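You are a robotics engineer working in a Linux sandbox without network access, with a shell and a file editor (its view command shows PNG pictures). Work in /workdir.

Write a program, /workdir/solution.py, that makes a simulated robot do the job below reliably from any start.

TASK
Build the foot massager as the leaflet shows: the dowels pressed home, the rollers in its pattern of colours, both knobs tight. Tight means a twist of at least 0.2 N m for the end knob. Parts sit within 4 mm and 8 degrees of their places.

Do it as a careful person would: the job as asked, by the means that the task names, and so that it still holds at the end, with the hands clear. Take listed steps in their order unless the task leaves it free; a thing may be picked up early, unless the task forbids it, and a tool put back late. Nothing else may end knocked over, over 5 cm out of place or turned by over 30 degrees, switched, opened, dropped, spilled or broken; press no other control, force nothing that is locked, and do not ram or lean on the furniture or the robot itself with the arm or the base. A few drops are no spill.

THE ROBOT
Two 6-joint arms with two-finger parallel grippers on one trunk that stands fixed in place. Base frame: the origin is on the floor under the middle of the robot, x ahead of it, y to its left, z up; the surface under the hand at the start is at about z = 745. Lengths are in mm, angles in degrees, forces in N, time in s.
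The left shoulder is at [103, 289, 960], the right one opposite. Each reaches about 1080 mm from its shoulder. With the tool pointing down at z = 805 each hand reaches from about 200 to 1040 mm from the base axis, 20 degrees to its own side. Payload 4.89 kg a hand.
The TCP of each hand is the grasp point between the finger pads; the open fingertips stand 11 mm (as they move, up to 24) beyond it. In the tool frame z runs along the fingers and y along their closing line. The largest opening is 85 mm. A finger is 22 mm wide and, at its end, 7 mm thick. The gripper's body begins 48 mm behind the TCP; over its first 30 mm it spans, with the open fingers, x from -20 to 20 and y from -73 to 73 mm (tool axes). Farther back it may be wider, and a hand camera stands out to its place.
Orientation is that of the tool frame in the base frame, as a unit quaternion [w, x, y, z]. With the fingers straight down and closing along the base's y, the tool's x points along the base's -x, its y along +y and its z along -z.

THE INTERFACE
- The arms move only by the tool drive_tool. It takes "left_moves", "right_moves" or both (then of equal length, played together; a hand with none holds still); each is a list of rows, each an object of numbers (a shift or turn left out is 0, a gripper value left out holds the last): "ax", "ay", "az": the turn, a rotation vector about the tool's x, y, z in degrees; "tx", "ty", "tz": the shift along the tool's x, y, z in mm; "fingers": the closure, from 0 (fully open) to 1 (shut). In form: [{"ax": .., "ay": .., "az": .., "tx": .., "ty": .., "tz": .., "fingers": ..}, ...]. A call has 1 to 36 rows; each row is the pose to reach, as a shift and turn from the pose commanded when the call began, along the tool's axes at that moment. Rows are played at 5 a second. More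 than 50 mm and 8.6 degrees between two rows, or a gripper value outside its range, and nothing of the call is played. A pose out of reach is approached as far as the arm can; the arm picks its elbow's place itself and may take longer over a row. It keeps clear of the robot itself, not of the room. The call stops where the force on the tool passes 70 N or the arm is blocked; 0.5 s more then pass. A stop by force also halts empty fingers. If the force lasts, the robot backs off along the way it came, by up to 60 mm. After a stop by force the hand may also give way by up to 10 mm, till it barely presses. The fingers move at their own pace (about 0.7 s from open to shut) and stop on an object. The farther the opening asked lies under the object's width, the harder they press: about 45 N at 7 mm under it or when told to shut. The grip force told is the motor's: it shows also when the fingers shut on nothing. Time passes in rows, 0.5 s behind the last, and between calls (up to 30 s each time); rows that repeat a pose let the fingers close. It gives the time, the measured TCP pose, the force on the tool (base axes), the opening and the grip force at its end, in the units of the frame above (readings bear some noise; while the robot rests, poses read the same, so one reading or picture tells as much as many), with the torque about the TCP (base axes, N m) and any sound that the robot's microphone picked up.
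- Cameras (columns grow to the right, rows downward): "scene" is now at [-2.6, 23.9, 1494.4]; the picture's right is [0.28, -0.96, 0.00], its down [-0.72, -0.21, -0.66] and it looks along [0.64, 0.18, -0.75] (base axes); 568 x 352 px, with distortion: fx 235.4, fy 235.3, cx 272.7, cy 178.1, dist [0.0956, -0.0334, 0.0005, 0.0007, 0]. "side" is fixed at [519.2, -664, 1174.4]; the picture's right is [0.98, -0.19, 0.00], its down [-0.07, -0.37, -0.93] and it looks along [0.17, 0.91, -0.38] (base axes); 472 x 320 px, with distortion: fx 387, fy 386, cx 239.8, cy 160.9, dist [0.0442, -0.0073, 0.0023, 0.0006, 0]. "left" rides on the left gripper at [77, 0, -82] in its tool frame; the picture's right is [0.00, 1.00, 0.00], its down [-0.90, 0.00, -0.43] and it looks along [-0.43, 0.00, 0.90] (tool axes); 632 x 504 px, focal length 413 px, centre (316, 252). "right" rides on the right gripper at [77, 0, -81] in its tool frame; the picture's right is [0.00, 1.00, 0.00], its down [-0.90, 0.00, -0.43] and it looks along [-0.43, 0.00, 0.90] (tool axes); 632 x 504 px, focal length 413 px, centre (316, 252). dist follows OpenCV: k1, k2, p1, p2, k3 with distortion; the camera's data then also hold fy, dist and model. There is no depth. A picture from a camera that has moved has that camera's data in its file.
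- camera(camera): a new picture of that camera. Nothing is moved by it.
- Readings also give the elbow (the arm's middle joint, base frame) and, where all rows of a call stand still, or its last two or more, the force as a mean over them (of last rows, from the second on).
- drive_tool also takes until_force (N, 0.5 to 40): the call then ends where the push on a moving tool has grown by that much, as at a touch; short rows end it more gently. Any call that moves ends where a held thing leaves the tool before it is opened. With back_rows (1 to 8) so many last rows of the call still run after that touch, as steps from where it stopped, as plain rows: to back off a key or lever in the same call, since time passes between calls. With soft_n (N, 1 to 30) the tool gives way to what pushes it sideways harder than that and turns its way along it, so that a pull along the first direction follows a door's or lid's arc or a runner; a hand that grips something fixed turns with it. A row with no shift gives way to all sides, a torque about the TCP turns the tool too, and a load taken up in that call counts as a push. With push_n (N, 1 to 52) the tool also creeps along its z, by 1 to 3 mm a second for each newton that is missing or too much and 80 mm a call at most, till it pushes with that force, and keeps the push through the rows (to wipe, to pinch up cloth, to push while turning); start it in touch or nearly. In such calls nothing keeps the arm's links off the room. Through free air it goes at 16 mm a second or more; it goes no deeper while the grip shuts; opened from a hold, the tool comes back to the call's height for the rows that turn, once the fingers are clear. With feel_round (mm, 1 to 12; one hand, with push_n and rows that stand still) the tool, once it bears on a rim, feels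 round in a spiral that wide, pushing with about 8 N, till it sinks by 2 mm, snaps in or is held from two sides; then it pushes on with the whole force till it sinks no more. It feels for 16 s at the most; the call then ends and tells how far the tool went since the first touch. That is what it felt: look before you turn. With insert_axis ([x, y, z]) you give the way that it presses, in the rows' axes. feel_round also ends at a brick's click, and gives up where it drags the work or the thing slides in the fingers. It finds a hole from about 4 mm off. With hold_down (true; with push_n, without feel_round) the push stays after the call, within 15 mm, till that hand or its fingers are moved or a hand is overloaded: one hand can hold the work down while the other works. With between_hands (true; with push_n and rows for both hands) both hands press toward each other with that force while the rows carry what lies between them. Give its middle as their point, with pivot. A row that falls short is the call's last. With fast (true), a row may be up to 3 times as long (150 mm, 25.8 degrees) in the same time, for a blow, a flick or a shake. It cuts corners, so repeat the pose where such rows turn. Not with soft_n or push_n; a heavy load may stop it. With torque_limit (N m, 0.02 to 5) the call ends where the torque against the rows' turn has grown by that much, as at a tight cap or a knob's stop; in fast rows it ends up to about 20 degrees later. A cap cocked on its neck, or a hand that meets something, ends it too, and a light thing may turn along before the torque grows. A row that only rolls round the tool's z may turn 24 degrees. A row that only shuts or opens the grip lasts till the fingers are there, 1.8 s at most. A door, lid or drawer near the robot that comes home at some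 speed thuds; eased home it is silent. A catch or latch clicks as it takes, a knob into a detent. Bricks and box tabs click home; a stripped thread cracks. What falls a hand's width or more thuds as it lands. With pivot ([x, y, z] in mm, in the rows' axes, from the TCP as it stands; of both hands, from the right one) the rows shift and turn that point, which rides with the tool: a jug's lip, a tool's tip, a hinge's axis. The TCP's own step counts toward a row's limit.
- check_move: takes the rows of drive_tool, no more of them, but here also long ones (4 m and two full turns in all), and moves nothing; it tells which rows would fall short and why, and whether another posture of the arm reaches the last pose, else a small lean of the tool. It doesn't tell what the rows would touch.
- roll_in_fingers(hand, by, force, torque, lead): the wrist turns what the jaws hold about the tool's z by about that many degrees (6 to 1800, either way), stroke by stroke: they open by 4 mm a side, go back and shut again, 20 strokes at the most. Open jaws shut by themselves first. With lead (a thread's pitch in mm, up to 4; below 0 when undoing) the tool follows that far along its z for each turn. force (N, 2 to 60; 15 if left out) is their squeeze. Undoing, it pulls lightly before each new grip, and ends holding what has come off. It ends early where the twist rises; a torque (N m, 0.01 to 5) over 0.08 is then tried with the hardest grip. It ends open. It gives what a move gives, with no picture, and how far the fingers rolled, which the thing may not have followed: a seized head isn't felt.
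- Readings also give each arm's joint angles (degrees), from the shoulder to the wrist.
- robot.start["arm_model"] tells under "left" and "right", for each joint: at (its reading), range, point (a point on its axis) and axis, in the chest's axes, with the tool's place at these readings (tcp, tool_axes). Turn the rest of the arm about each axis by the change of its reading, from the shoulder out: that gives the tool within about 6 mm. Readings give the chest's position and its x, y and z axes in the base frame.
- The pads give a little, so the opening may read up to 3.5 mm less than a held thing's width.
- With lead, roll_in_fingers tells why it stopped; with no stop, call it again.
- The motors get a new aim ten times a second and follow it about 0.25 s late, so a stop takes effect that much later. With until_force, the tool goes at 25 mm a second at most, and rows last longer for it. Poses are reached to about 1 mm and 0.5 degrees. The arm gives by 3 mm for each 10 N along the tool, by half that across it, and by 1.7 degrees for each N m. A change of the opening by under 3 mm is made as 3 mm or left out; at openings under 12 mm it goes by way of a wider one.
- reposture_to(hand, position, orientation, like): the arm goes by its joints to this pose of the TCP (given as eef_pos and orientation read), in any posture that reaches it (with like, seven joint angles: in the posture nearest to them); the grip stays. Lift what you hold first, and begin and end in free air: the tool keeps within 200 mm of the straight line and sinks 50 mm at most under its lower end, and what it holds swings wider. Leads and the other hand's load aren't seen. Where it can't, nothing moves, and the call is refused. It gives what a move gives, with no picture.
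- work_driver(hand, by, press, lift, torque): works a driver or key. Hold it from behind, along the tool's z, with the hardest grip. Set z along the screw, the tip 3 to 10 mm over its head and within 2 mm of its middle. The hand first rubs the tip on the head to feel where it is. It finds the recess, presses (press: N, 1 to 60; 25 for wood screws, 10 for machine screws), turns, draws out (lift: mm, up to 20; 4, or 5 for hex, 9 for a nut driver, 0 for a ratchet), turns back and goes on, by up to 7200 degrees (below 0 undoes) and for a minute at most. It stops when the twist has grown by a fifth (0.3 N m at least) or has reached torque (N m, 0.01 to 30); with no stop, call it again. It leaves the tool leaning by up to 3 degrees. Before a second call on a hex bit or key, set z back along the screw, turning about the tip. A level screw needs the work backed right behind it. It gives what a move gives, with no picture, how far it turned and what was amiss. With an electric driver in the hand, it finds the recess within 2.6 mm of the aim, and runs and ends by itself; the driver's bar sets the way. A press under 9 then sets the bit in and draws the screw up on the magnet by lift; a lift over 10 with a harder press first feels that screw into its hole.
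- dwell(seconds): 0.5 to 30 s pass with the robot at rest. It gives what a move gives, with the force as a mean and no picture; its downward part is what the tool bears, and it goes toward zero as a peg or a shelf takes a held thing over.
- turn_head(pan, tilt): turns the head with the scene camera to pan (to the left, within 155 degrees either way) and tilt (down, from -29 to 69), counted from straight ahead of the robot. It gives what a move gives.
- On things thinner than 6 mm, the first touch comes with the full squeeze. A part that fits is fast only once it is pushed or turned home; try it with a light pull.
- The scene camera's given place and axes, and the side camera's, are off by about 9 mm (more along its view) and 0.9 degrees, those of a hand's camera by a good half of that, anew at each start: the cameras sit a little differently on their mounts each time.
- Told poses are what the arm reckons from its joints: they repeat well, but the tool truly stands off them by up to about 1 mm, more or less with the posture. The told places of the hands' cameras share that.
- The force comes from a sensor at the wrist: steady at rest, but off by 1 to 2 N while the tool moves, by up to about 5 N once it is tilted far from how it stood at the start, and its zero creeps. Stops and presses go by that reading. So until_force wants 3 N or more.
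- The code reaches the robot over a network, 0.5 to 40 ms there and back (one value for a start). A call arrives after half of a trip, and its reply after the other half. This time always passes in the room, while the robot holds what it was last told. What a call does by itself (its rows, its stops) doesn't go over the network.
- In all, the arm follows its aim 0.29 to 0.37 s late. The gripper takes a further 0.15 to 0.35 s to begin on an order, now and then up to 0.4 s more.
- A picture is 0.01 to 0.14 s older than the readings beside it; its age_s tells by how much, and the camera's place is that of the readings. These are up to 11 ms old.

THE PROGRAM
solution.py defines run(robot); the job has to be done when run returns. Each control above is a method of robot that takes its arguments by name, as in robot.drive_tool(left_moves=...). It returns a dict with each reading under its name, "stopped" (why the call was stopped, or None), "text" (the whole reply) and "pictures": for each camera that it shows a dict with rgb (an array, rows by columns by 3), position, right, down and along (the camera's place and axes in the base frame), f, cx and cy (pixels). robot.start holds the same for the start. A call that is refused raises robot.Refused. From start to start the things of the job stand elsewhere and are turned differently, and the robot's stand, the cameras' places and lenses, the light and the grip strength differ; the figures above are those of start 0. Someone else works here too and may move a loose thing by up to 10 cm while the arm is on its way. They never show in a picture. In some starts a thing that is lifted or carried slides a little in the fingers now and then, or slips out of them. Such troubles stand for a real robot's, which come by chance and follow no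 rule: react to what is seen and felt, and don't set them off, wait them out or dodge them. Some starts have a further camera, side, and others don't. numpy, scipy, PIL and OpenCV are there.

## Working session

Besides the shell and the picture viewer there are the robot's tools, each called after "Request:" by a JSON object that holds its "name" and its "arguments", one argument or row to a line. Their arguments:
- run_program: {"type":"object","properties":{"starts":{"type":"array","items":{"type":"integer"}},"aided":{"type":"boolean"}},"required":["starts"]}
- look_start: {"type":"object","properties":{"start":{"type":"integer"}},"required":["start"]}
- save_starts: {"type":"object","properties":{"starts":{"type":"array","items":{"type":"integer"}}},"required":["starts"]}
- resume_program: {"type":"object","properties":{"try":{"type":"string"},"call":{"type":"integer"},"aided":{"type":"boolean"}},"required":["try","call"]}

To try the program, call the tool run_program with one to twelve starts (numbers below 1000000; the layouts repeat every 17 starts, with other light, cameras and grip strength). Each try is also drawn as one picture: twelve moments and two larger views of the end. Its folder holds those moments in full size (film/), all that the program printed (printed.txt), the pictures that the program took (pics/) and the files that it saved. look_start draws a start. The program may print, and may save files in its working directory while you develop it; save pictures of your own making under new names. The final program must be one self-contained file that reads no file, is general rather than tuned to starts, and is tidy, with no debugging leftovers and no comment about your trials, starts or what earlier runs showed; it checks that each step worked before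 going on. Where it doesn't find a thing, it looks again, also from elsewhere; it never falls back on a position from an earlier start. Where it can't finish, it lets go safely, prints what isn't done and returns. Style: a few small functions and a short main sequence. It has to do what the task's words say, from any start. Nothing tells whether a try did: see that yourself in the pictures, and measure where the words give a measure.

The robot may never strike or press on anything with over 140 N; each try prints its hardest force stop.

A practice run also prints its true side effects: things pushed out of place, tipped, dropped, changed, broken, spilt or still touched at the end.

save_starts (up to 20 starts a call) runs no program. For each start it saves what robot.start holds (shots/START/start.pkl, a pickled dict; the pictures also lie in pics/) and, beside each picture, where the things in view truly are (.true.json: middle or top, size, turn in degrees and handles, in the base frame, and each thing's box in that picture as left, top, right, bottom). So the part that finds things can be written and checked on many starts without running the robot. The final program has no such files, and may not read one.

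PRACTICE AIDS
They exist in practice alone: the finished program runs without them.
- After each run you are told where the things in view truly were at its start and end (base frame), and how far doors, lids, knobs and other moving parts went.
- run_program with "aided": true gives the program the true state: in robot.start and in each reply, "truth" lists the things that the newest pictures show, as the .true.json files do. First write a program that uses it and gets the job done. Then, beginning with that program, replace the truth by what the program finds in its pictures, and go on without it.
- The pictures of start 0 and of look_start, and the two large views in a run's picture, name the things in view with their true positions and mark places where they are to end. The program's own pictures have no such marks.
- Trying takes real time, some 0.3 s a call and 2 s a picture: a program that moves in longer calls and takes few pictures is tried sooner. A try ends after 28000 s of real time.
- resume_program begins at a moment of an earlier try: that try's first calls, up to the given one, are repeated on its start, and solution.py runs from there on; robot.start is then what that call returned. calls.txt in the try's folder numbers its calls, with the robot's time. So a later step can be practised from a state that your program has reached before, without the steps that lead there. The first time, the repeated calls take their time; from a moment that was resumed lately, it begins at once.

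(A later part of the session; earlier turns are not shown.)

```bash
cd /workdir && wc -l src/* && cat src/a_head.py src/b_vision.py
```

```text
   88 src/a_head.py
  119 src/b_vision.py
  213 src/c_parts.py
  189 src/d_arm.py
  157 src/e_bench.py
  308 src/f_job.py
 1074 total
"""Builds the foot massager: dowels, rollers in the leaflet's pattern, side rail, knobs.

Lengths are in mm, angles in degrees, forces in N. A pose is a 4 x 4 matrix; that of a part
has its origin in the middle of the underside, with z up.
"""
import math
from collections import namedtuple
from contextlib import suppress
from copy import copy
from itertools import islice, product

import cv2
import numpy as np
from scipy.optimize import least_squares
from scipy.spatial.transform import Rotation

UP = np.array([0., 0., 1.])
TABLE = 745.
DOWELS, RODS = (27, -27), (81, -81)                     # along the frame, left one first
BASE_TOP, SHOULDER, DOWEL_TOP, ROD_TOP = 16, 138, 150, 164      # above the table
PITCH, TIP = 1.25, 3.4
STUDDED_LAYERS = [('brown', 'red'), ('red', 'brown')] * 2
RIBBED_LAYERS = [('ribbed', 'ribbed')] * 3


class Setback(Exception):
    """A step went wrong in a way that a fresh look and another attempt may put right."""


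# ---------------------------------------------------------------- geometry

def wrap(angle):
    return (angle + 180) % 360 - 180


def heading(angle):
    return np.array([math.cos(math.radians(angle)), math.sin(math.radians(angle)), 0.])


def azimuth(vector):
    return math.degrees(math.atan2(vector[1], vector[0]))


def pose(place=(0, 0, 0), turn=(0, 0, 0)):
    """The pose at a place, turned by a rotation vector."""
    matrix = np.eye(4)
    matrix[:3, :3], matrix[:3, 3] = cv2.Rodrigues(np.radians(np.array(turn, float)))[0], place
    return matrix


def change_of(matrix):
    """The shift and the rotation vector of a pose."""
    return np.r_[matrix[:3, 3], Rotation.from_matrix(matrix[:3, :3]).as_rotvec(degrees=True)]


def inverse(matrix):
    return np.linalg.inv(matrix)


def carry(matrix, points):
    return np.asarray(points) @ matrix[:3, :3].T + matrix[:3, 3]


def place_of(matrix):
    return matrix[:3, 3].copy()


def yaw_of(matrix):
    return azimuth(matrix[:3, 0])


def circle(radius, z, x=0):
    return np.array([radius * heading(a) + [x, 0, z] for a in range(0, 360, 10)])


def cylinder(radius, bottom, top, x=0):
    return np.vstack([circle(radius, bottom, x), circle(radius, top, x)])


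def slab(length, width, radius, z):
    corner = np.array([radius * heading(a) + [length / 2 - radius, width / 2 - radius, z] for a in (0, 30, 60, 90)])
    return np.vstack([corner * [i, j, 1] for i, j in product((1, -1), repeat=2)])


def box(*spans):
    return np.array(list(product(*spans)), float)


# ---------------------------------------------------------------- pictures

class Picture:
    """A camera picture with its pose and its colours relative to the green table top."""

    def __init__(self, data, mount=pose(), tool=None):
        self.data, self.tool = data, tool
        self.told = pose(data['position'])
        self.told[:3, :3] = np.column_stack([data['right'], data['down'], data['along']])
        self.pose = self.told @ mount
        self.rgb = cv2.GaussianBlur(data['rgb'].astype('f4'), (0, 0), .8)
        red, green, blue = cv2.split(cv2.GaussianBlur(self.rgb, (0, 0), .9) + 3)
        warm, cold = np.log(red / green), np.log(blue / green)
        lit = (green > np.percentile(green, 30)) & (cold < .15)
        top = lit & (warm < np.percentile(warm[lit], 8) + .07)
        self.warm, self.cold = warm - np.median(warm[top]), cold - np.median(cold[top])
        self.light = green / np.median(green[top])
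        around = cv2.morphologyEx(np.minimum(self.light, 1), cv2.MORPH_CLOSE, np.ones((61, 61)))
        self.table = ((self.warm < .11) & (self.cold < .2) & (self.light > .5 * around)).astype('f4')
        self.shown = np.ones_like(self.table)

    def pixels(self, points):
        """Where points given in the camera's own frame appear."""
        ray = points[..., :2] / np.maximum(points[..., 2:], 1)
        if 'dist' in self.data:
            square = np.minimum((ray ** 2).sum(-1, keepdims=True), 2.2)
            ray = ray * (1 + self.data['dist'][0] * square + self.data['dist'][1] * square ** 2)
        return ray * self.data['f'] + [self.data['cx'] - .5, self.data['cy'] - .5]

    def project(self, points):
        return self.pixels(carry(inverse(self.pose), points))

    def at(self, layer, points):
        return sample(layer, self.project(points))

    def without(self, bodies):
        """The same picture, with what lies in line with some convex bodies marked as not shown."""
        masked = copy(self)
        masked.shown = self.shown.copy()
        for body in bodies:
            cv2.fillConvexPoly(masked.shown, cv2.convexHull(self.project(body).clip(-9000, 9000).astype('i4')), 0)
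        return masked


def sample(layer, pixels, how=cv2.INTER_LINEAR):
    return cv2.remap(layer, np.atleast_2d(pixels).reshape(-1, pixels.shape[-2], 2).astype('f4'), None, how)


# An outline is a convex body with the mix of red, green and blue that is greater inside than around it.
BRIGHT, HOLE, DARK, WARM, GREEN, ANY = (1, 0, 0), (-1, 0, 0), (0, -1, 0), (2, -2, 0), (-2, 2, 0), None
Edge = namedtuple('Edge', 'points normals pixels tried')


def trace(picture, in_camera, body, cue, reach):
    """Finds the edge of a body within some pixels of where it is expected."""
    corners = picture.pixels(carry(in_camera, body))
    ring = cv2.convexHull(corners.astype('f4'), returnPoints=False)[:, 0]
    ring = np.r_[ring, ring[0]]
    way = np.r_[0, np.cumsum(np.linalg.norm(np.diff(corners[ring], axis=0), axis=1))]
    stops = np.linspace(0, way[-1], int(np.clip(way[-1] / 2.5, 16, 240)), endpoint=False)
    side = np.searchsorted(way, stops, 'right') - 1
    share = ((stops - way[side]) / np.diff(way)[side])[:, None]
    points = body[ring[side]] * (1 - share) + body[ring[side + 1]] * share
    normals = np.diff(corners[ring], axis=0)[side, ::-1] * [1, -1] / np.diff(way)[side, None]
    steps = np.arange(-reach - 1.5, reach + 1.6, .5)
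    expected = picture.pixels(carry(in_camera, points))
    lines = expected[:, None] + normals[:, None] * steps[:, None]
    rgb = sample(picture.rgb, lines, cv2.INTER_CUBIC)
    fall = (rgb[:, :-4] - rgb[:, 4:]) / (rgb.mean((1, 2), keepdims=True) + 10)
    fall = fall @ cue if cue else np.linalg.norm(fall, axis=2) / 1.5
    low, mid, high = fall[:, :-2], fall[:, 1:-1], fall[:, 2:]
    peaks = mid * (mid > .08) * (mid >= low) * (mid >= high) * np.exp(-.5 * (steps[3:-3] / reach) ** 2)
    best = np.arange(len(stops)), peaks.argmax(1)
    offset = steps[3:-3][best[1]] + .25 * (low - high)[best] / np.minimum((low + high - 2 * mid)[best], -1e-6)
    shown = sample(picture.shown, lines, cv2.INTER_NEAREST).all(1)
    good = shown & (peaks[best] > 0)
    return Edge(points[good], normals[good], (expected + normals * offset[:, None])[good], shown.sum())


def fit(views, placing, spread, reaches):
    """Fits unknowns of the given spread, so that the outlines of each (picture, outlines) meet its edges.

    placing(unknowns) gives the pose of each view's outlines in its camera.
    Returns the unknowns and, for each view and outline, how many edge points agree and how many were tried.
    """
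    spread = np.array(spread, float)
    x = np.zeros(len(spread))

    def misses(x):
        return [[((picture.pixels(carry(placed, edge.points)) - edge.pixels) * edge.normals).sum(1) for edge in found]
                for (picture, _), placed, found in zip(views, placing(x * spread), edges)]

    def cost(x):
        miss = np.concatenate([part for view in misses(x) for part in view]) * 4 / reach
        return np.r_[np.sign(miss) * np.sqrt(np.log1p(miss ** 2)), 2 * x]

    for reach in reaches:
        edges = [[trace(picture, placed, body, cue, reach) for body, cue in outlines]
                 for (picture, outlines), placed in zip(views, placing(x * spread))]
        x = least_squares(cost, x, method='lm', xtol=1e-4, ftol=1e-4).x
    return x * spread, [np.array([[(abs(miss) < 1.3).sum(), edge.tried] for miss, edge in zip(*view)])
                        for view in zip(misses(x), edges)]


def locate(views, guess, spread, reaches=(8, 4, 2)):
    """Refines a pose (spread: shift and turn in its own axes); also tells what share of its outlines is seen."""
    free = np.flatnonzero(spread)
    cameras = [inverse(picture.pose) for picture, _ in views]

    def moved(x):
        change = np.zeros(6)
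        change[free] = x
        return guess @ pose(change[:3], change[3:])

    x, counts = fit(views, lambda x: cameras @ moved(x), np.array(spread)[free], reaches)
    agreed, tried = np.vstack(counts).sum(0)
    return moved(x), agreed / max(tried, 30)
```

```bash
cd /workdir && cat src/c_parts.py
```

```text
# ---------------------------------------------------------------- the parts

# A part is held where its axis, at grip_height, crosses the pads so far behind the fingertips.
Kind = namedtuple('Kind', 'length width height grip_height pad outlines in_hand on_frame')


def peg(radius, bottom, top, chamfer, x=0):
    return np.vstack([cylinder(radius, bottom + chamfer, top - chamfer, x), cylinder(radius - chamfer, bottom, top, x)])


def roller(height, radius):
    body = np.vstack([cylinder(18.3, 0, height), cylinder(radius, 3.6, height - 3.6)])
    bore = circle(6.5, height - 1.1), HOLE
    return Kind(39, 39, height, height - 10, 10, [(body, WARM), bore], [(body, ANY), bore], [(circle(18.3, height), ANY)])


def plank(*holes):
    top = slab(226, 54, 20, 16)
    rims, whole = [circle(radius, 16, x) for radius, places in holes for x in places], (np.vstack([top, top - 16 * UP]), WARM)
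    dark, green = ([(rim, cue) for rim in rims] for cue in (HOLE, GREEN))
    return Kind(226, 54, 16, 13, 10, [(top, BRIGHT)] + dark, [whole] + green, [whole] + dark)


KINDS = {
    'frame': plank((6.2, DOWELS)), 'rail': plank((6.8, DOWELS), (4.8, RODS)),
    'stand': Kind(100, 50, 27, 0, 0, [(slab(100, 50, 5, 27), BRIGHT)], [], []),
    'dowel': Kind(12, 12, 143, 127, 16, *([(peg(6, bottom, 143, 2), ANY)] for bottom in (22, 0, 8))),
    'knob': Kind(28, 28, 22, 15, 10, *([(cylinder(14, 0, 20), cue)] for cue in (DARK, ANY, ANY))),
    'ribbed': roller(40, 20.2), 'red': roller(30, 19.5), 'brown': roller(30, 19.5),
}
CELL = 2.5


class Part:
    def __init__(self, kind, where):
        self.kind, self.pose = kind, where
        vars(self).update(KINDS[kind]._asdict())

    @property
    def place(self):
        return place_of(self.pose)

    def body(self, margin):
        if self.length == self.width:
            return cylinder(self.width / 2 + margin, -margin, self.height + margin)
        return np.vstack([slab(self.length + 2 * margin, self.width + 2 * margin, 10, z) for z in (0, self.height)])

    def spine(self):
        """Points along the middle of the underside."""
        half = (self.length - self.width) / 2
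        return np.outer(np.linspace(-half, half, 1 + int(half / 10)), (1, 0, 0))

    def posts(self):
        """The part as upright cylinders: x, y, radius, top."""
        radius = self.width / 2 + 3 * (self.length > self.width)
        return [[x, y, radius, z + self.height] for x, y, z in carry(self.pose, self.spine())]

    def colour(self, pictures):
        """The colour of the part's top. A sheen pales it, so the warmest view decides on red."""
        ring = carry(self.pose, circle(min(12, .3 * self.width), self.height))
        tones = np.median([[picture.at(layer, ring) for layer in (picture.warm, picture.cold, picture.light)]
                           for picture in pictures], axis=(2, 3))
        warm, cold, light = np.median(tones, 0)
        if tones[:, 0].max() > .7:
            return 'red' if cold > -.2 else 'other'
        if light > .68 and .2 < warm < .48 and cold < -.05:
            return 'wood'
        return 'other' if abs(cold) > .27 or light > .9 else 'brown' if warm > .29 else 'black'

    def confirmed(self, pictures, reaches=(8, 4, 2)):
        """Sets the pose right by the part's edges in pictures, if enough of them are there."""
        spread = (5, 5, 0, 0, 0, 3 * (self.length > self.width))
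        found, self.share = locate([(picture, self.outlines) for picture in pictures], self.pose, spread, reaches)
        if self.share > .52:
            self.pose = found
        return self.share > .52


def grid(table, depths, alongs, z=0):
    return carry(table, np.stack(np.meshgrid(depths, alongs, [z], indexing='ij'), -1)[:, :, 0])


def find_table(pictures, yaws):
    """The pose of the table's front left corner: x runs to the back, y to the left, where the wall is."""
    depths, alongs = np.arange(100, 1400, 5.), np.arange(-1200, 1200, 5.)
    layers = [(picture, picture.table * picture.shown, np.minimum(picture.light, 1) ** 2) for picture in pictures]

    def front(yaw):
        points = grid(pose(UP * TABLE, UP * yaw), depths, alongs)
        green = np.max([picture.at(table * light, points) for picture, table, light in layers], 0).sum(1)
        rise = green[3:] - green[:-3]
        return rise.max(), yaw, depths[rise.argmax()] + 7.5

    _, yaw, depth = max(map(front, yaws))
    level = pose(UP * TABLE, UP * yaw)
    points = grid(level, depth + np.arange(15, 400, 5.), alongs)
    green = np.max([picture.at(table, points) for picture, table, _ in layers], 0).mean(0)
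    drop = green[:-3] - green[3:] + np.convolve(green, np.r_[-np.ones(20), np.ones(20)] / 20, 'same')[2:-1]
    return level @ pose((depth, alongs[drop.argmax()] + 7.5, 0))


def kit_middle(picture, table):
    """How far along the table the wooden things lie."""
    alongs = np.arange(-1800, 0, 5.)
    points = grid(table, np.arange(20, 420, 5.), alongs, 16)
    wood = (picture.at(picture.warm, points) > .3) & (picture.at(picture.cold, points) < -.1)
    return np.median(alongs[np.nonzero(wood)[1]])


def outside(points, length, width):
    """How far points lie outside a disc or a rounded oblong."""
    radius = width / 2 if length == width else 14
    beyond = abs(points[..., :2]) - [length / 2 - radius, width / 2 - radius]
    return np.linalg.norm(np.maximum(beyond, 0), axis=-1) - radius


def footprint(length, width, yaw):
    """A map template that rewards something solid of that size with bare table around it."""
    steps = np.arange(-(size := int(length / 2 / CELL) + 6), size + 1) * CELL
    gap = outside(grid(pose(turn=-UP * yaw), steps, steps), length, width)
    inside, around = (gap < -2) & (gap > -12), (gap > 3) & (gap < 10)
    return (inside / inside.sum() - around / around.sum()).astype('f4')


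class Survey:
    """A top view of the table, made from several pictures."""

    def __init__(self, pictures, table, middle):
        self.pictures, self.yaw = pictures, yaw_of(table)
        self.points = grid(table, np.arange(0, 560, CELL), np.arange(middle - 620, min(middle + 620, 0), CELL))
        self.seen = np.any([picture.at(picture.shown, self.points) > .99 for picture in pictures], 0)

    def solid(self, height):
        """The cells where no picture shows bare table, neither at its level nor through that height."""
        bare = [picture.at(picture.table * picture.shown, self.points + UP * z) > .5
                for picture in self.pictures for z in (0, height)]
        return self.seen & ~np.any(bare, 0)

    def beside(self, part):
        """How far each cell lies outside a part."""
        return outside(carry(inverse(part.pose), self.points), part.length, part.width)

    def candidates(self, kind, known, least=.55):
        """Parts of a kind where its footprint fits the map, clear of known parts, the best fit first."""
        length, width, height = KINDS[kind][:3]
        solid, yaws = self.solid(height - 3).astype('f4'), range(0, 180, 3) if length > width else [0]
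        scores = np.array([cv2.filter2D(solid, -1, footprint(length, width, yaw), borderType=cv2.BORDER_CONSTANT)
                           for yaw in yaws])
        for part in known:
            scores[:, self.beside(part) < width / 2 - 4] = 0
        while scores.max() > least:
            turn, row, column = np.unravel_index(scores.argmax(), scores.shape)
            part = Part(kind, pose(self.points[row, column], UP * (self.yaw + yaws[turn])))
            scores[:, self.beside(part) < width / 2 - 4] = 0
            if self.showing(part):
                yield part

    def showing(self, part):
        top = carry(part.pose, circle(10, part.height))
        return [picture for picture in self.pictures if picture.at(picture.shown, top).mean() > .7]

    def loose_parts(self, planks):
        parts = []
        for stand in self.candidates('stand', planks):
            if stand.colour(self.showing(stand)) == 'wood' and stand.confirmed(self.showing(stand)):
                dowels = [Part('dowel', stand.pose @ pose((x, 0, 4))) for x in (-27, 27)]
                parts = [stand] + [dowel for dowel in dowels if dowel.confirmed(self.showing(stand))]
                break
        for shape, kinds in (('red', {'red': 'red', 'brown': 'brown', 'wood': 'ribbed'}), ('knob', {'black': 'knob'})):
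            for found in self.candidates(shape, planks + parts):
                kind = kinds.get(found.colour(self.showing(found)))
                if kind and (part := Part(kind, found.pose)).confirmed(self.showing(part)):
                    parts.append(part)
        return parts

    def strangers(self, parts):
        """Whatever else stands on the table, as upright cylinders. Broad things are leaflets, which lean back."""
        solid = self.solid(13) & np.all([self.beside(part) > 16 for part in parts], 0)
        solid = cv2.morphologyEx(solid.astype('u1'), cv2.MORPH_OPEN, np.ones((5, 5)))
        broad = cv2.morphologyEx(solid | ~self.seen, cv2.MORPH_OPEN, np.ones((30, 30)))
        slope = np.minimum(15 + 1.8 * CELL * cv2.distanceTransform(broad, cv2.DIST_L2, 3), 280)
        tops = TABLE + np.where(broad, slope, np.where(self.solid(45), 125, 40))
        posts = np.dstack([self.points[..., :2], np.full(tops.shape, 5.), tops])
        return posts[::4, ::4][solid[::4, ::4] > 0]


def calibrate(pictures, planks):
    """How the hand camera truly sits on its mount, from the planks' edges and those of its own open fingers."""
    steady = np.percentile([picture.data['rgb'] for picture in pictures], 70, axis=0)
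    knuckles = [carry(pictures[0].tool, box((-15, 15), (side * inner, side * 80), (front, -60)))
                for side in (1, -1) for inner, front in ((38, -22), (54, 2))]
    fingers = Picture(dict(pictures[0].data, rgb=steady)).without(knuckles)
    tip = [(sign * (8 + 2.8 * math.cos(a)), 8 + 2.8 * math.sin(a)) for a in np.linspace(0, 1.57, 5) for sign in (1, -1)]
    pads = [(np.array([[x, side * y, z] for x, z in tip + [(10.8, -26), (-10.8, -26)] for y in (42.75, 49.3)]), DARK)
            for side in (1, -1)]
    sights = [(picture, n) for picture in pictures for n, plank in enumerate(planks)
              if picture.at(picture.shown, carry(plank.pose, plank.outlines[0][0])).mean() > .45]
    told = np.reshape([inverse(picture.told) @ planks[n].pose for picture, n in sights], (-1, 4, 4))
    hand = np.mean([inverse(picture.told) @ picture.tool for picture in pictures], 0)
    rough = fit([(fingers, pads)], lambda x: [pose(-x) @ hand], (8, 8, 12), (45, 30, 15, 6))[0]

    def placing(x):
        shifts = np.array([pose((dx, dy, x[6]), UP * yaw) for dx, dy, yaw in x[7:].reshape(-1, 3)])
        return inverse(pose(rough + x[:3], x[3:6])) @ np.concatenate([[hand], told @ shifts[[n for _, n in sights]]])

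    views = [(fingers, pads)] + [(picture, planks[n].outlines) for picture, n in sights]
    x, counts = fit(views, placing, [3, 3, 3, .8, .8, .8, 1] + [10, 10, 2] * len(planks), (16, 12, 6, 3, 2))
    agreed, tried = np.sum([count.sum(0) for count in counts], 0)
    if len(sights) < 2 or agreed < .6 * tried:
        raise Setback('a hand camera could not be calibrated')
    return pose(rough + x[:3], x[3:6])
```

```bash
cd /workdir && cat src/d_arm.py src/e_bench.py
```

```text
# ---------------------------------------------------------------- the arms

def tool_pose(place, yaw, tilt):
    """Fingers down, the camera behind them as seen along yaw; a tilt below 0 points them ahead."""
    return pose(place, UP * yaw) @ pose(turn=(0, 180 + tilt, 0))


def yaw_and_tilt(tool):
    yaw = azimuth(tool[:3, 1]) - 90
    return yaw, -math.degrees(math.asin(np.clip(tool[:3, 2] @ heading(yaw), -1, 1)))


def raised(matrix, by):
    return pose(UP * by) @ matrix


def fingertip(gap):
    """How far the fingertips stand beyond the TCP."""
    return np.interp(gap, (12, 40, 68, 85), (24, 22.5, 17, 11))


def grip_on(part, tilt):
    """The pose of an upright part in a tool that holds it with that tilt."""
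    angle = math.radians(tilt)
    height = max(part.grip_height, 2.5 + part.pad * math.cos(angle) + 11 * abs(math.sin(angle)))
    return inverse(tool_pose(UP * height, 0, tilt) @ pose(UP * (part.pad - fingertip(part.width))))


def viewpoint(point, yaw, tilt, height):
    """The tool pose at a height from which the camera sees a point well clear of the fingers."""
    tool = tool_pose(UP * height, yaw, tilt)
    camera, ray = carry(tool, (77, 0, -82)), tool[:3, :3] @ (-.233, 0, .972)
    return pose(point - camera - ray * (point[2] - camera[2]) / ray[2]) @ tool


def hand_spheres(gap):
    """The gripper, its camera and the wrist as spheres in the tool frame: x, y, z, radius."""
    tip, half = fingertip(gap), gap / 2
    finger = [(half + 4.5, tip - 5, 5), (half + 7, tip - 16, 7), (half + 7, tip - 28, 7),
              (half + 13, tip - 38, 10), (half + 21, tip - 49, 12)]
    return np.array([(x * (12 - radius / 2), side * y, z, radius) for y, z, radius in finger
                     for x in (-.65, .65) for side in (1, -1)]
                    + [(0, y, -68, 21) for y in (-42, -21, 0, 21, 42)] + [(0, y, -88, 21) for y in (-50, 50)]
                    + [(-40, y, z, 18) for y in (-15, 15) for z in (-98, -112)] + [(55, 0, -110, 18), (81, 0, -100, 26)]
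                    + [(0, 0, -108, 32), (0, 0, -135, 40), (0, 0, -180, 45), (0, 0, -242, 62)])


class Arm:
    def __init__(self, robot, side):
        self.robot, self.side, self.sign = robot, side, 1 if side == 'left' else -1
        self.base = np.add(robot.start['arm_model'][side]['point'][0], robot.start['chest position'])
        self.mount = pose()
        self.held = self.grip = self.first_grip = self.tilt = None
        self.heard = ''
        self.read(robot.start)

    def read(self, reply):
        self.tool = pose(reply[self.side + '_eef_pos'])
        self.tool[:3, :3] = Rotation.from_quat(np.roll(reply[self.side + '_orientation'], -1)).as_matrix()
        self.gap = reply[self.side + '_finger_gap']
        self.force, self.moment = np.array(reply[self.side + '_force']), np.array(reply[self.side + '_moment'])
        self.stopped = reply.get('stopped')
        self.heard += str(reply.get('heard') or '')

    def posture(self, tools):
        """For tool poses: the end of the forearm, its distance from the shoulder, and the wrist's roll."""
        along, wrist = tools[..., :3, 2], tools[..., :3, 3] - 242 * tools[..., :3, 2] - self.base
        swing = np.arctan2(wrist[..., 1], wrist[..., 0]) + self.sign * np.arcsin(
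            134 / np.maximum(np.hypot(wrist[..., 0], wrist[..., 1]), 134))
        across = np.stack([-np.sin(swing), np.cos(swing), 0 * swing], -1)
        link = np.cross(along, across)
        link /= np.linalg.norm(link, axis=-1, keepdims=True)
        forearm = wrist - 100 * link + self.sign * 134 * across
        roll = np.degrees(np.arctan2((link * tools[..., :3, 1]).sum(-1), -(link * tools[..., :3, 0]).sum(-1)))
        return self.base + forearm, np.linalg.norm(forearm, axis=-1), roll

    def path(self, goal, step):
        """Poses on the straight way to a goal, turning the way that the wrist allows."""
        start, end = place_of(self.tool), place_of(goal)
        (yaw, tilt), (end_yaw, end_tilt) = yaw_and_tilt(self.tool), yaw_and_tilt(goal)
        forearm, _, roll = self.posture(np.array([self.tool, goal]))
        turn = roll[0] - roll[1] + wrap(azimuth(forearm[1] - self.base) - azimuth(forearm[0] - self.base))
        turn += wrap(end_yaw - yaw - turn)
        rows = math.ceil(max(np.linalg.norm(end - start) / step, math.hypot(turn, end_tilt - tilt) / 7.5, 1))
        poses = [tool_pose(start + (end - start) * t, yaw + turn * t, tilt + (end_tilt - tilt) * t)
                 for t in np.arange(1, rows) / rows]
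        for tool in poses:
            while self.posture(tool)[1] > 808:
                tool[:3, 3] -= heading(azimuth(place_of(tool) - self.base))
        return poses + [goal]

    def drive(self, rows, **options):
        self.read(self.robot.drive_tool(**{self.side + '_moves': rows}, **options))

    def move(self, goal, gap=None, step=40, **options):
        """Goes straight to a pose. With until_force, it tells whether it touched something on the way."""
        for _ in range(4):
            poses = self.path(goal, step)
            rows = [dict(zip(('tx', 'ty', 'tz', 'ax', 'ay', 'az'), change_of(shift).tolist()))
                    for shift in inverse(self.tool) @ poses[:35]]
            if gap is not None:
                rows[0]['fingers'] = 1 - gap / 85
            self.drive(rows + rows[-1:], **options)
            self.check_hold()
            arrived = len(poses) == len(rows) and np.linalg.norm(place_of(self.tool) - place_of(goal)) < 4
            if 'until_force' in options and len(poses) == len(rows):
                return bool(self.stopped) or not arrived
            if self.stopped:
                break
            if arrived:
                return False
        raise Setback(f'the {self.side} arm did not get where it should: {self.stopped}')

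    def rise(self, height):
        if self.tool[2, 3] < height - 3:
            self.move(raised(self.tool, height - self.tool[2, 3]))

    def safe_height(self):
        """The TCP height at which the hand and its load pass over everything on the table."""
        return TABLE + (335 if self.held and self.held.kind == 'dowel' else 240)

    def travel(self, goal, gap=None):
        """Goes up, across and down to a pose."""
        self.rise(self.safe_height())
        self.move(raised(goal, max(0, self.safe_height() - goal[2, 3])), gap)
        if goal[2, 3] < self.safe_height():
            self.move(goal)

    def open(self, gap, lift=0):
        self.held = None
        self.drive([{'fingers': 1 - gap / 85}, {'tz': -lift}])

    def shut(self):
        self.drive([{'fingers': 1.}] * 2)

    def check_hold(self):
        if self.held and self.gap < self.held.width - 6:
            kind, self.held = self.held.kind, None
            raise Setback(f'a {kind} part slipped out of the fingers')

    def load(self):
        """The pose of the held part."""
        return self.tool @ self.grip

    def spheres(self):
        """The hand and what it holds, as spheres in the tool frame."""
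        if not self.held:
            return hand_spheres(85)
        load = [[*point, self.held.width / 2] for point in carry(self.grip, self.held.spine())]
        return np.vstack([hand_spheres(self.gap), load])

    def bring(self, goal, **options):
        """Moves the held part to a pose."""
        return self.move(goal @ inverse(self.grip), **options)

    def line_up(self, goal):
        """Brings the held part to a pose, then corrects what the arm missed."""
        for _ in range(4):
            self.bring(goal)
            if abs(carry(self.load() - goal, self.held.spine()))[:, :2].max() < .4:
                break

    def look(self):
        data = self.robot.camera(camera=self.side)['pictures'][self.side]
        tip, half, margin = fingertip(self.gap), self.gap / 2, 1.5 if self.mount[:3, 3].any() else 8
        fingers = [box((-11 - margin, 11 + margin), (side * (half - margin), side * (half + width + margin)),
                       (tip - back + margin, tip - 60))
                   for side in (1, -1) for width, back in ((8, 0), (14, 6), (34, 33), (45, 55))]
        picture = Picture(data, self.mount, self.tool).without(carry(self.tool, body) for body in fingers)
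        if self.held:
            self.measure_grip(picture)
            return picture.without([carry(self.load(), self.held.body(2))])
        return picture

    def measure_grip(self, picture):
        """Finds how the held part sits in the fingers. A slide that is within the picture's error counts half."""
        middle = pose(UP * self.held.grip_height)
        outlines = [(body - place_of(middle), cue) for body, cue in self.held.in_hand]
        guesses = [(0, (8, 4, 3))] + [(slid, (20, 10, 5, 3)) for slid in (0, 7, 14, 21)]
        found, share = max((locate([(picture, outlines)], raised(self.load() @ middle, -slid), (3, 1, 3, .3, 3, .3), reaches)
                            for slid, reaches in guesses), key=lambda fit: fit[1])
        change = change_of(inverse(self.tool @ self.first_grip @ middle) @ found)
        say('  grip', self.held.kind, round(share, 2), change.round(1))  # DEV
        change[:3:2] -= np.clip(change[:3:2] / 2, -1.5, 1.5)
        change[4] -= np.clip(change[4] / 2, -1, 1)
        if share > .5:
            self.grip = self.first_grip @ middle @ pose(change[:3], change[3:]) @ inverse(middle)


# ---------------------------------------------------------------- the workplace

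Choice = namedtuple('Choice', 'cost tool')
TILTS = (0, -7, 7, -14, 14, -21, 21, -28, 28, -35)


class Bench:
    """The table, the loose parts on it, and the massager as far as it is built."""

    def __init__(self, robot):
        self.robot = robot
        self.arms = [Arm(robot, 'left'), Arm(robot, 'right')]
        self.working = self.frame = self.strangers = None
        self.parts, self.fitted, self.surveys = [], [], 0
        scene = Picture(robot.start['pictures']['scene'])
        self.table = find_table([scene], np.arange(-80, 80, 2)) @ pose((0, -25, 0))
        self.middle = kit_middle(scene, self.table)

    # What is where.

    def on_frame(self, part):
        """A fitted part, whose pose is kept relative to the frame, where it now is."""
        return Part(part.kind, self.frame.pose @ part.pose)

    def posts(self, ignoring=None):
        things = [part for part in self.parts if part is not ignoring] + [self.on_frame(part) for part in self.fitted]
        posts = [post for part in things + [self.frame] for post in part.posts()]
        rods = [[*carry(self.frame.pose, (x, 0, 0))[:2], 6, TABLE + ROD_TOP] for x in RODS]
        return np.vstack([posts, rods, self.strangers])

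    def seen_from_above(self, picture, frame, fitted, height):
        """A picture without what the pegs and the fitted parts hide of the frame at some height."""
        bodies = [cylinder(8, 0, ROD_TOP, x) for x in RODS] + [carry(part.pose, part.body(2)) for part in fitted]
        return picture.without(carry(frame, body.clip((-np.inf, -np.inf, height))) for body in bodies if body[:, 2].max() > height + 5)

    def fit_frame(self, pictures, guess, fitted):
        """The frame's pose by its base and by what is uppermost on each peg, and the share of these that is seen."""
        outlines = {BASE_TOP: list(KINDS['frame'].outlines), ROD_TOP: []}
        for x in DOWELS + RODS:
            stack = [part for part in fitted if part.kind == 'rail' or part.place[0] == x]
            covers = [part for part in stack if part.kind != 'dowel']
            covered = max([BASE_TOP] + [part.place[2] + part.height for part in covers])
            for part in covers[-1:]:
                outlines.setdefault(covered, []).extend((carry(part.pose, body), cue) for body, cue in part.on_frame)
            pegs = [(6, covered, SHOULDER), (TIP, max(covered, SHOULDER), ROD_TOP)] if x in RODS else [(6, covered, DOWEL_TOP)] * bool(stack)
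            outlines[ROD_TOP] += [(peg(radius, bottom - 1, top, radius / 4, x), ANY) for radius, bottom, top in pegs if top - bottom > 20]
            if x in DOWELS and stack and covered < DOWEL_TOP:
                outlines[ROD_TOP].append((circle(4, DOWEL_TOP, x), BRIGHT))
        views = [(self.seen_from_above(picture, guess, fitted, height), outlines[height])
                 for picture in pictures for height in outlines if outlines[height]]
        return locate(views, pose([*guess[:2, 3], TABLE], UP * yaw_of(guess)), (5, 5, .7, 0, 0, 3), (12, 6, 3, 2))

    def measure_frame(self, pictures, added=()):
        """Sets the frame's pose right, if it is seen where it was."""
        found, share = self.fit_frame(pictures, self.frame.pose, self.fitted + list(added))
        say('  frame', round(share, 2), show(inverse(self.frame.pose) @ found)[[0, 1, 2, 5]], 'truth', true_frame(found))  # DEV
        if share > .46:
            self.frame.pose = found
        return share > .46

    def costs(self, arm, tools, spheres, posts=np.zeros((0, 4))):
        """How awkward each tool pose is when come at from above; infinite out of reach or in collision."""
        tools = np.array(tools)
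        forearm, stretch, roll = arm.posture(tools)
        centres = np.concatenate([spheres[:, :3] @ tools[:, :3, :3].swapaxes(1, 2) + tools[:, None, :3, 3],
                                  forearm[:, None]], 1)
        radii = np.r_[spheres[:, 3], 70]
        wall = -carry(inverse(self.table), centres)[..., 1] - radii
        posts = posts[np.linalg.norm(posts[:, :2] - tools[:, :2, 3].mean(0), axis=1) < 220]
        aside = np.linalg.norm(centres[:, :, None, :2] - posts[:, :2], axis=-1) - posts[:, 2]
        apart = np.hypot(np.maximum(aside, 0), np.maximum(centres[..., 2:] - posts[:, 3], 0)) - radii[:, None]
        room = np.minimum(wall.min(1), apart.min((1, 2), initial=99))
        possible = (room > 1) & (stretch < 806) & (stretch > 260) & (abs(roll) < 165)
        cost = 2 * np.maximum(12 - room, 0) + .3 * np.maximum(stretch - 770, 0) + .02 * abs(roll)
        return np.where(possible, cost, np.inf)

    def best_pose(self, arm, part, tilt, where, view_height, posts):
        """The best way to hold a part at a pose with that tilt, turned as its shape allows."""
        yaws = yaw_of(where) + np.arange(0, 360, 180 if part.length > part.width else 15)
        tools = np.array([pose(place_of(where), UP * yaw) for yaw in yaws]) @ inverse(grip_on(part, tilt))
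        above = [raised(tool, view_height - tool[2, 3]) for tool in tools]
        spheres = hand_spheres(part.width + 14)
        cost = self.costs(arm, tools, spheres, posts) + self.costs(arm, above, spheres)
        return Choice(cost.min() + abs(tilt) / 2, tools[cost.argmin()])

    # Looking.

    def use(self, arm):
        """Gets the other arm out of the way."""
        for idle in self.arms:
            if idle is not arm and self.working in (idle, None):
                self.park(idle)
        self.working = arm
        return arm

    def park(self, arm):
        """Takes a hand up beside the head, where the other arm passes under it."""
        yaws = yaw_of(self.table) + arm.sign * np.arange(10, -61, -10)
        tools = [tool_pose(arm.base + 240 * heading(yaw) + 460 * UP, yaw, 0) for yaw in yaws]
        arm.travel(tools[np.argmin(self.costs(arm, tools, arm.spheres()) + np.arange(len(tools)))])

    def view(self, arm, point, yaw, height=TABLE + 335):
        """A picture of a point from high above, as near to looking along yaw as the arm can."""
        ways = list(product(range(-60, 61, 15), range(0, -36, -7), (0, 60, 120)))
        tools = [viewpoint(point - short * heading(yaw + turn), yaw + turn, tilt, height) for turn, tilt, short in ways]
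        cost = self.costs(arm, tools, arm.spheres()) + abs(np.array(ways)) @ (.4, 1, .5)
        if np.isfinite(cost.min()):
            self.use(arm).travel(tools[cost.argmin()], None if arm.held else 85)
            return arm.look()

    def sweep(self):
        """Each arm's pictures of its half of the kit; they are taken from elsewhere each time."""
        turn, shift = ((0, 0), (25, 40), (-25, -40), (45, -20), (-45, 20))[self.surveys % 5]
        self.surveys += 1
        views = {}
        for arm in self.arms:
            spots = [(depth, min(self.middle + arm.sign * along + shift, -130), 0)
                     for depth, alongs in ((110, (390, 190, -10)), (330, (-10, 190, 390))) for along in alongs]
            taken = [self.view(arm, spot, yaw_of(self.table) + turn) for spot in carry(self.table, spots)]
            views[arm] = [picture for picture in taken if picture]
        return views

    def survey(self):
        """Finds the frame and all loose parts anew; the first time also the cameras' mounts and the table's edges."""
        views = self.sweep()
        pictures = sum(views.values(), [])
        if self.strangers is None:
            planks = list(islice(Survey(pictures, self.table, self.middle).candidates('frame', [], .6), 2))
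            for arm in self.arms:
                arm.mount = calibrate(views[arm], planks)
                for picture in views[arm]:
                    picture.pose = picture.told @ arm.mount
            self.table = find_table(pictures, yaw_of(self.table) + np.arange(-2, 2.1, .5))
        self.find_planks(Survey(pictures, self.table, self.middle))
        chart = Survey([self.seen_from_above(picture, self.frame.pose, self.fitted, BASE_TOP) for picture in pictures],
                       self.table, self.middle)
        self.parts += chart.loose_parts([self.frame] + self.parts)
        self.strangers = chart.strangers([self.frame] + self.parts)
        self.map = chart  # DEV

    def find_planks(self, chart):
        """The frame is the plank that has its rods; another one is the rail."""
        planks, fits = list(islice(chart.candidates('frame', [], .6), 3)), []
        for plank in planks:
            plank.confirmed(chart.showing(plank))
            if heading(yaw_of(plank.pose)) @ self.table[:3, 1] < 0:
                plank.pose = plank.pose @ pose(turn=UP * 180)
            fits.append((*self.fit_frame(chart.showing(plank), plank.pose, self.fitted), plank))
        say('  planks', [(place_of(f[0]), round(f[1], 2)) for f in fits])  # DEV
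        found, share, frame = max(fits, key=lambda fit: fit[1], default=(None, 0, None))
        rails = [Part('rail', plank.pose) for plank in planks if plank is not frame]
        rails = [rail for rail in rails if rail.confirmed(chart.showing(rail))]
        if share < .5 or not (rails or self.fitted):
            raise Setback('the frame and the rail were not both found')
        self.frame, self.parts = Part('frame', found), rails[:1]
```

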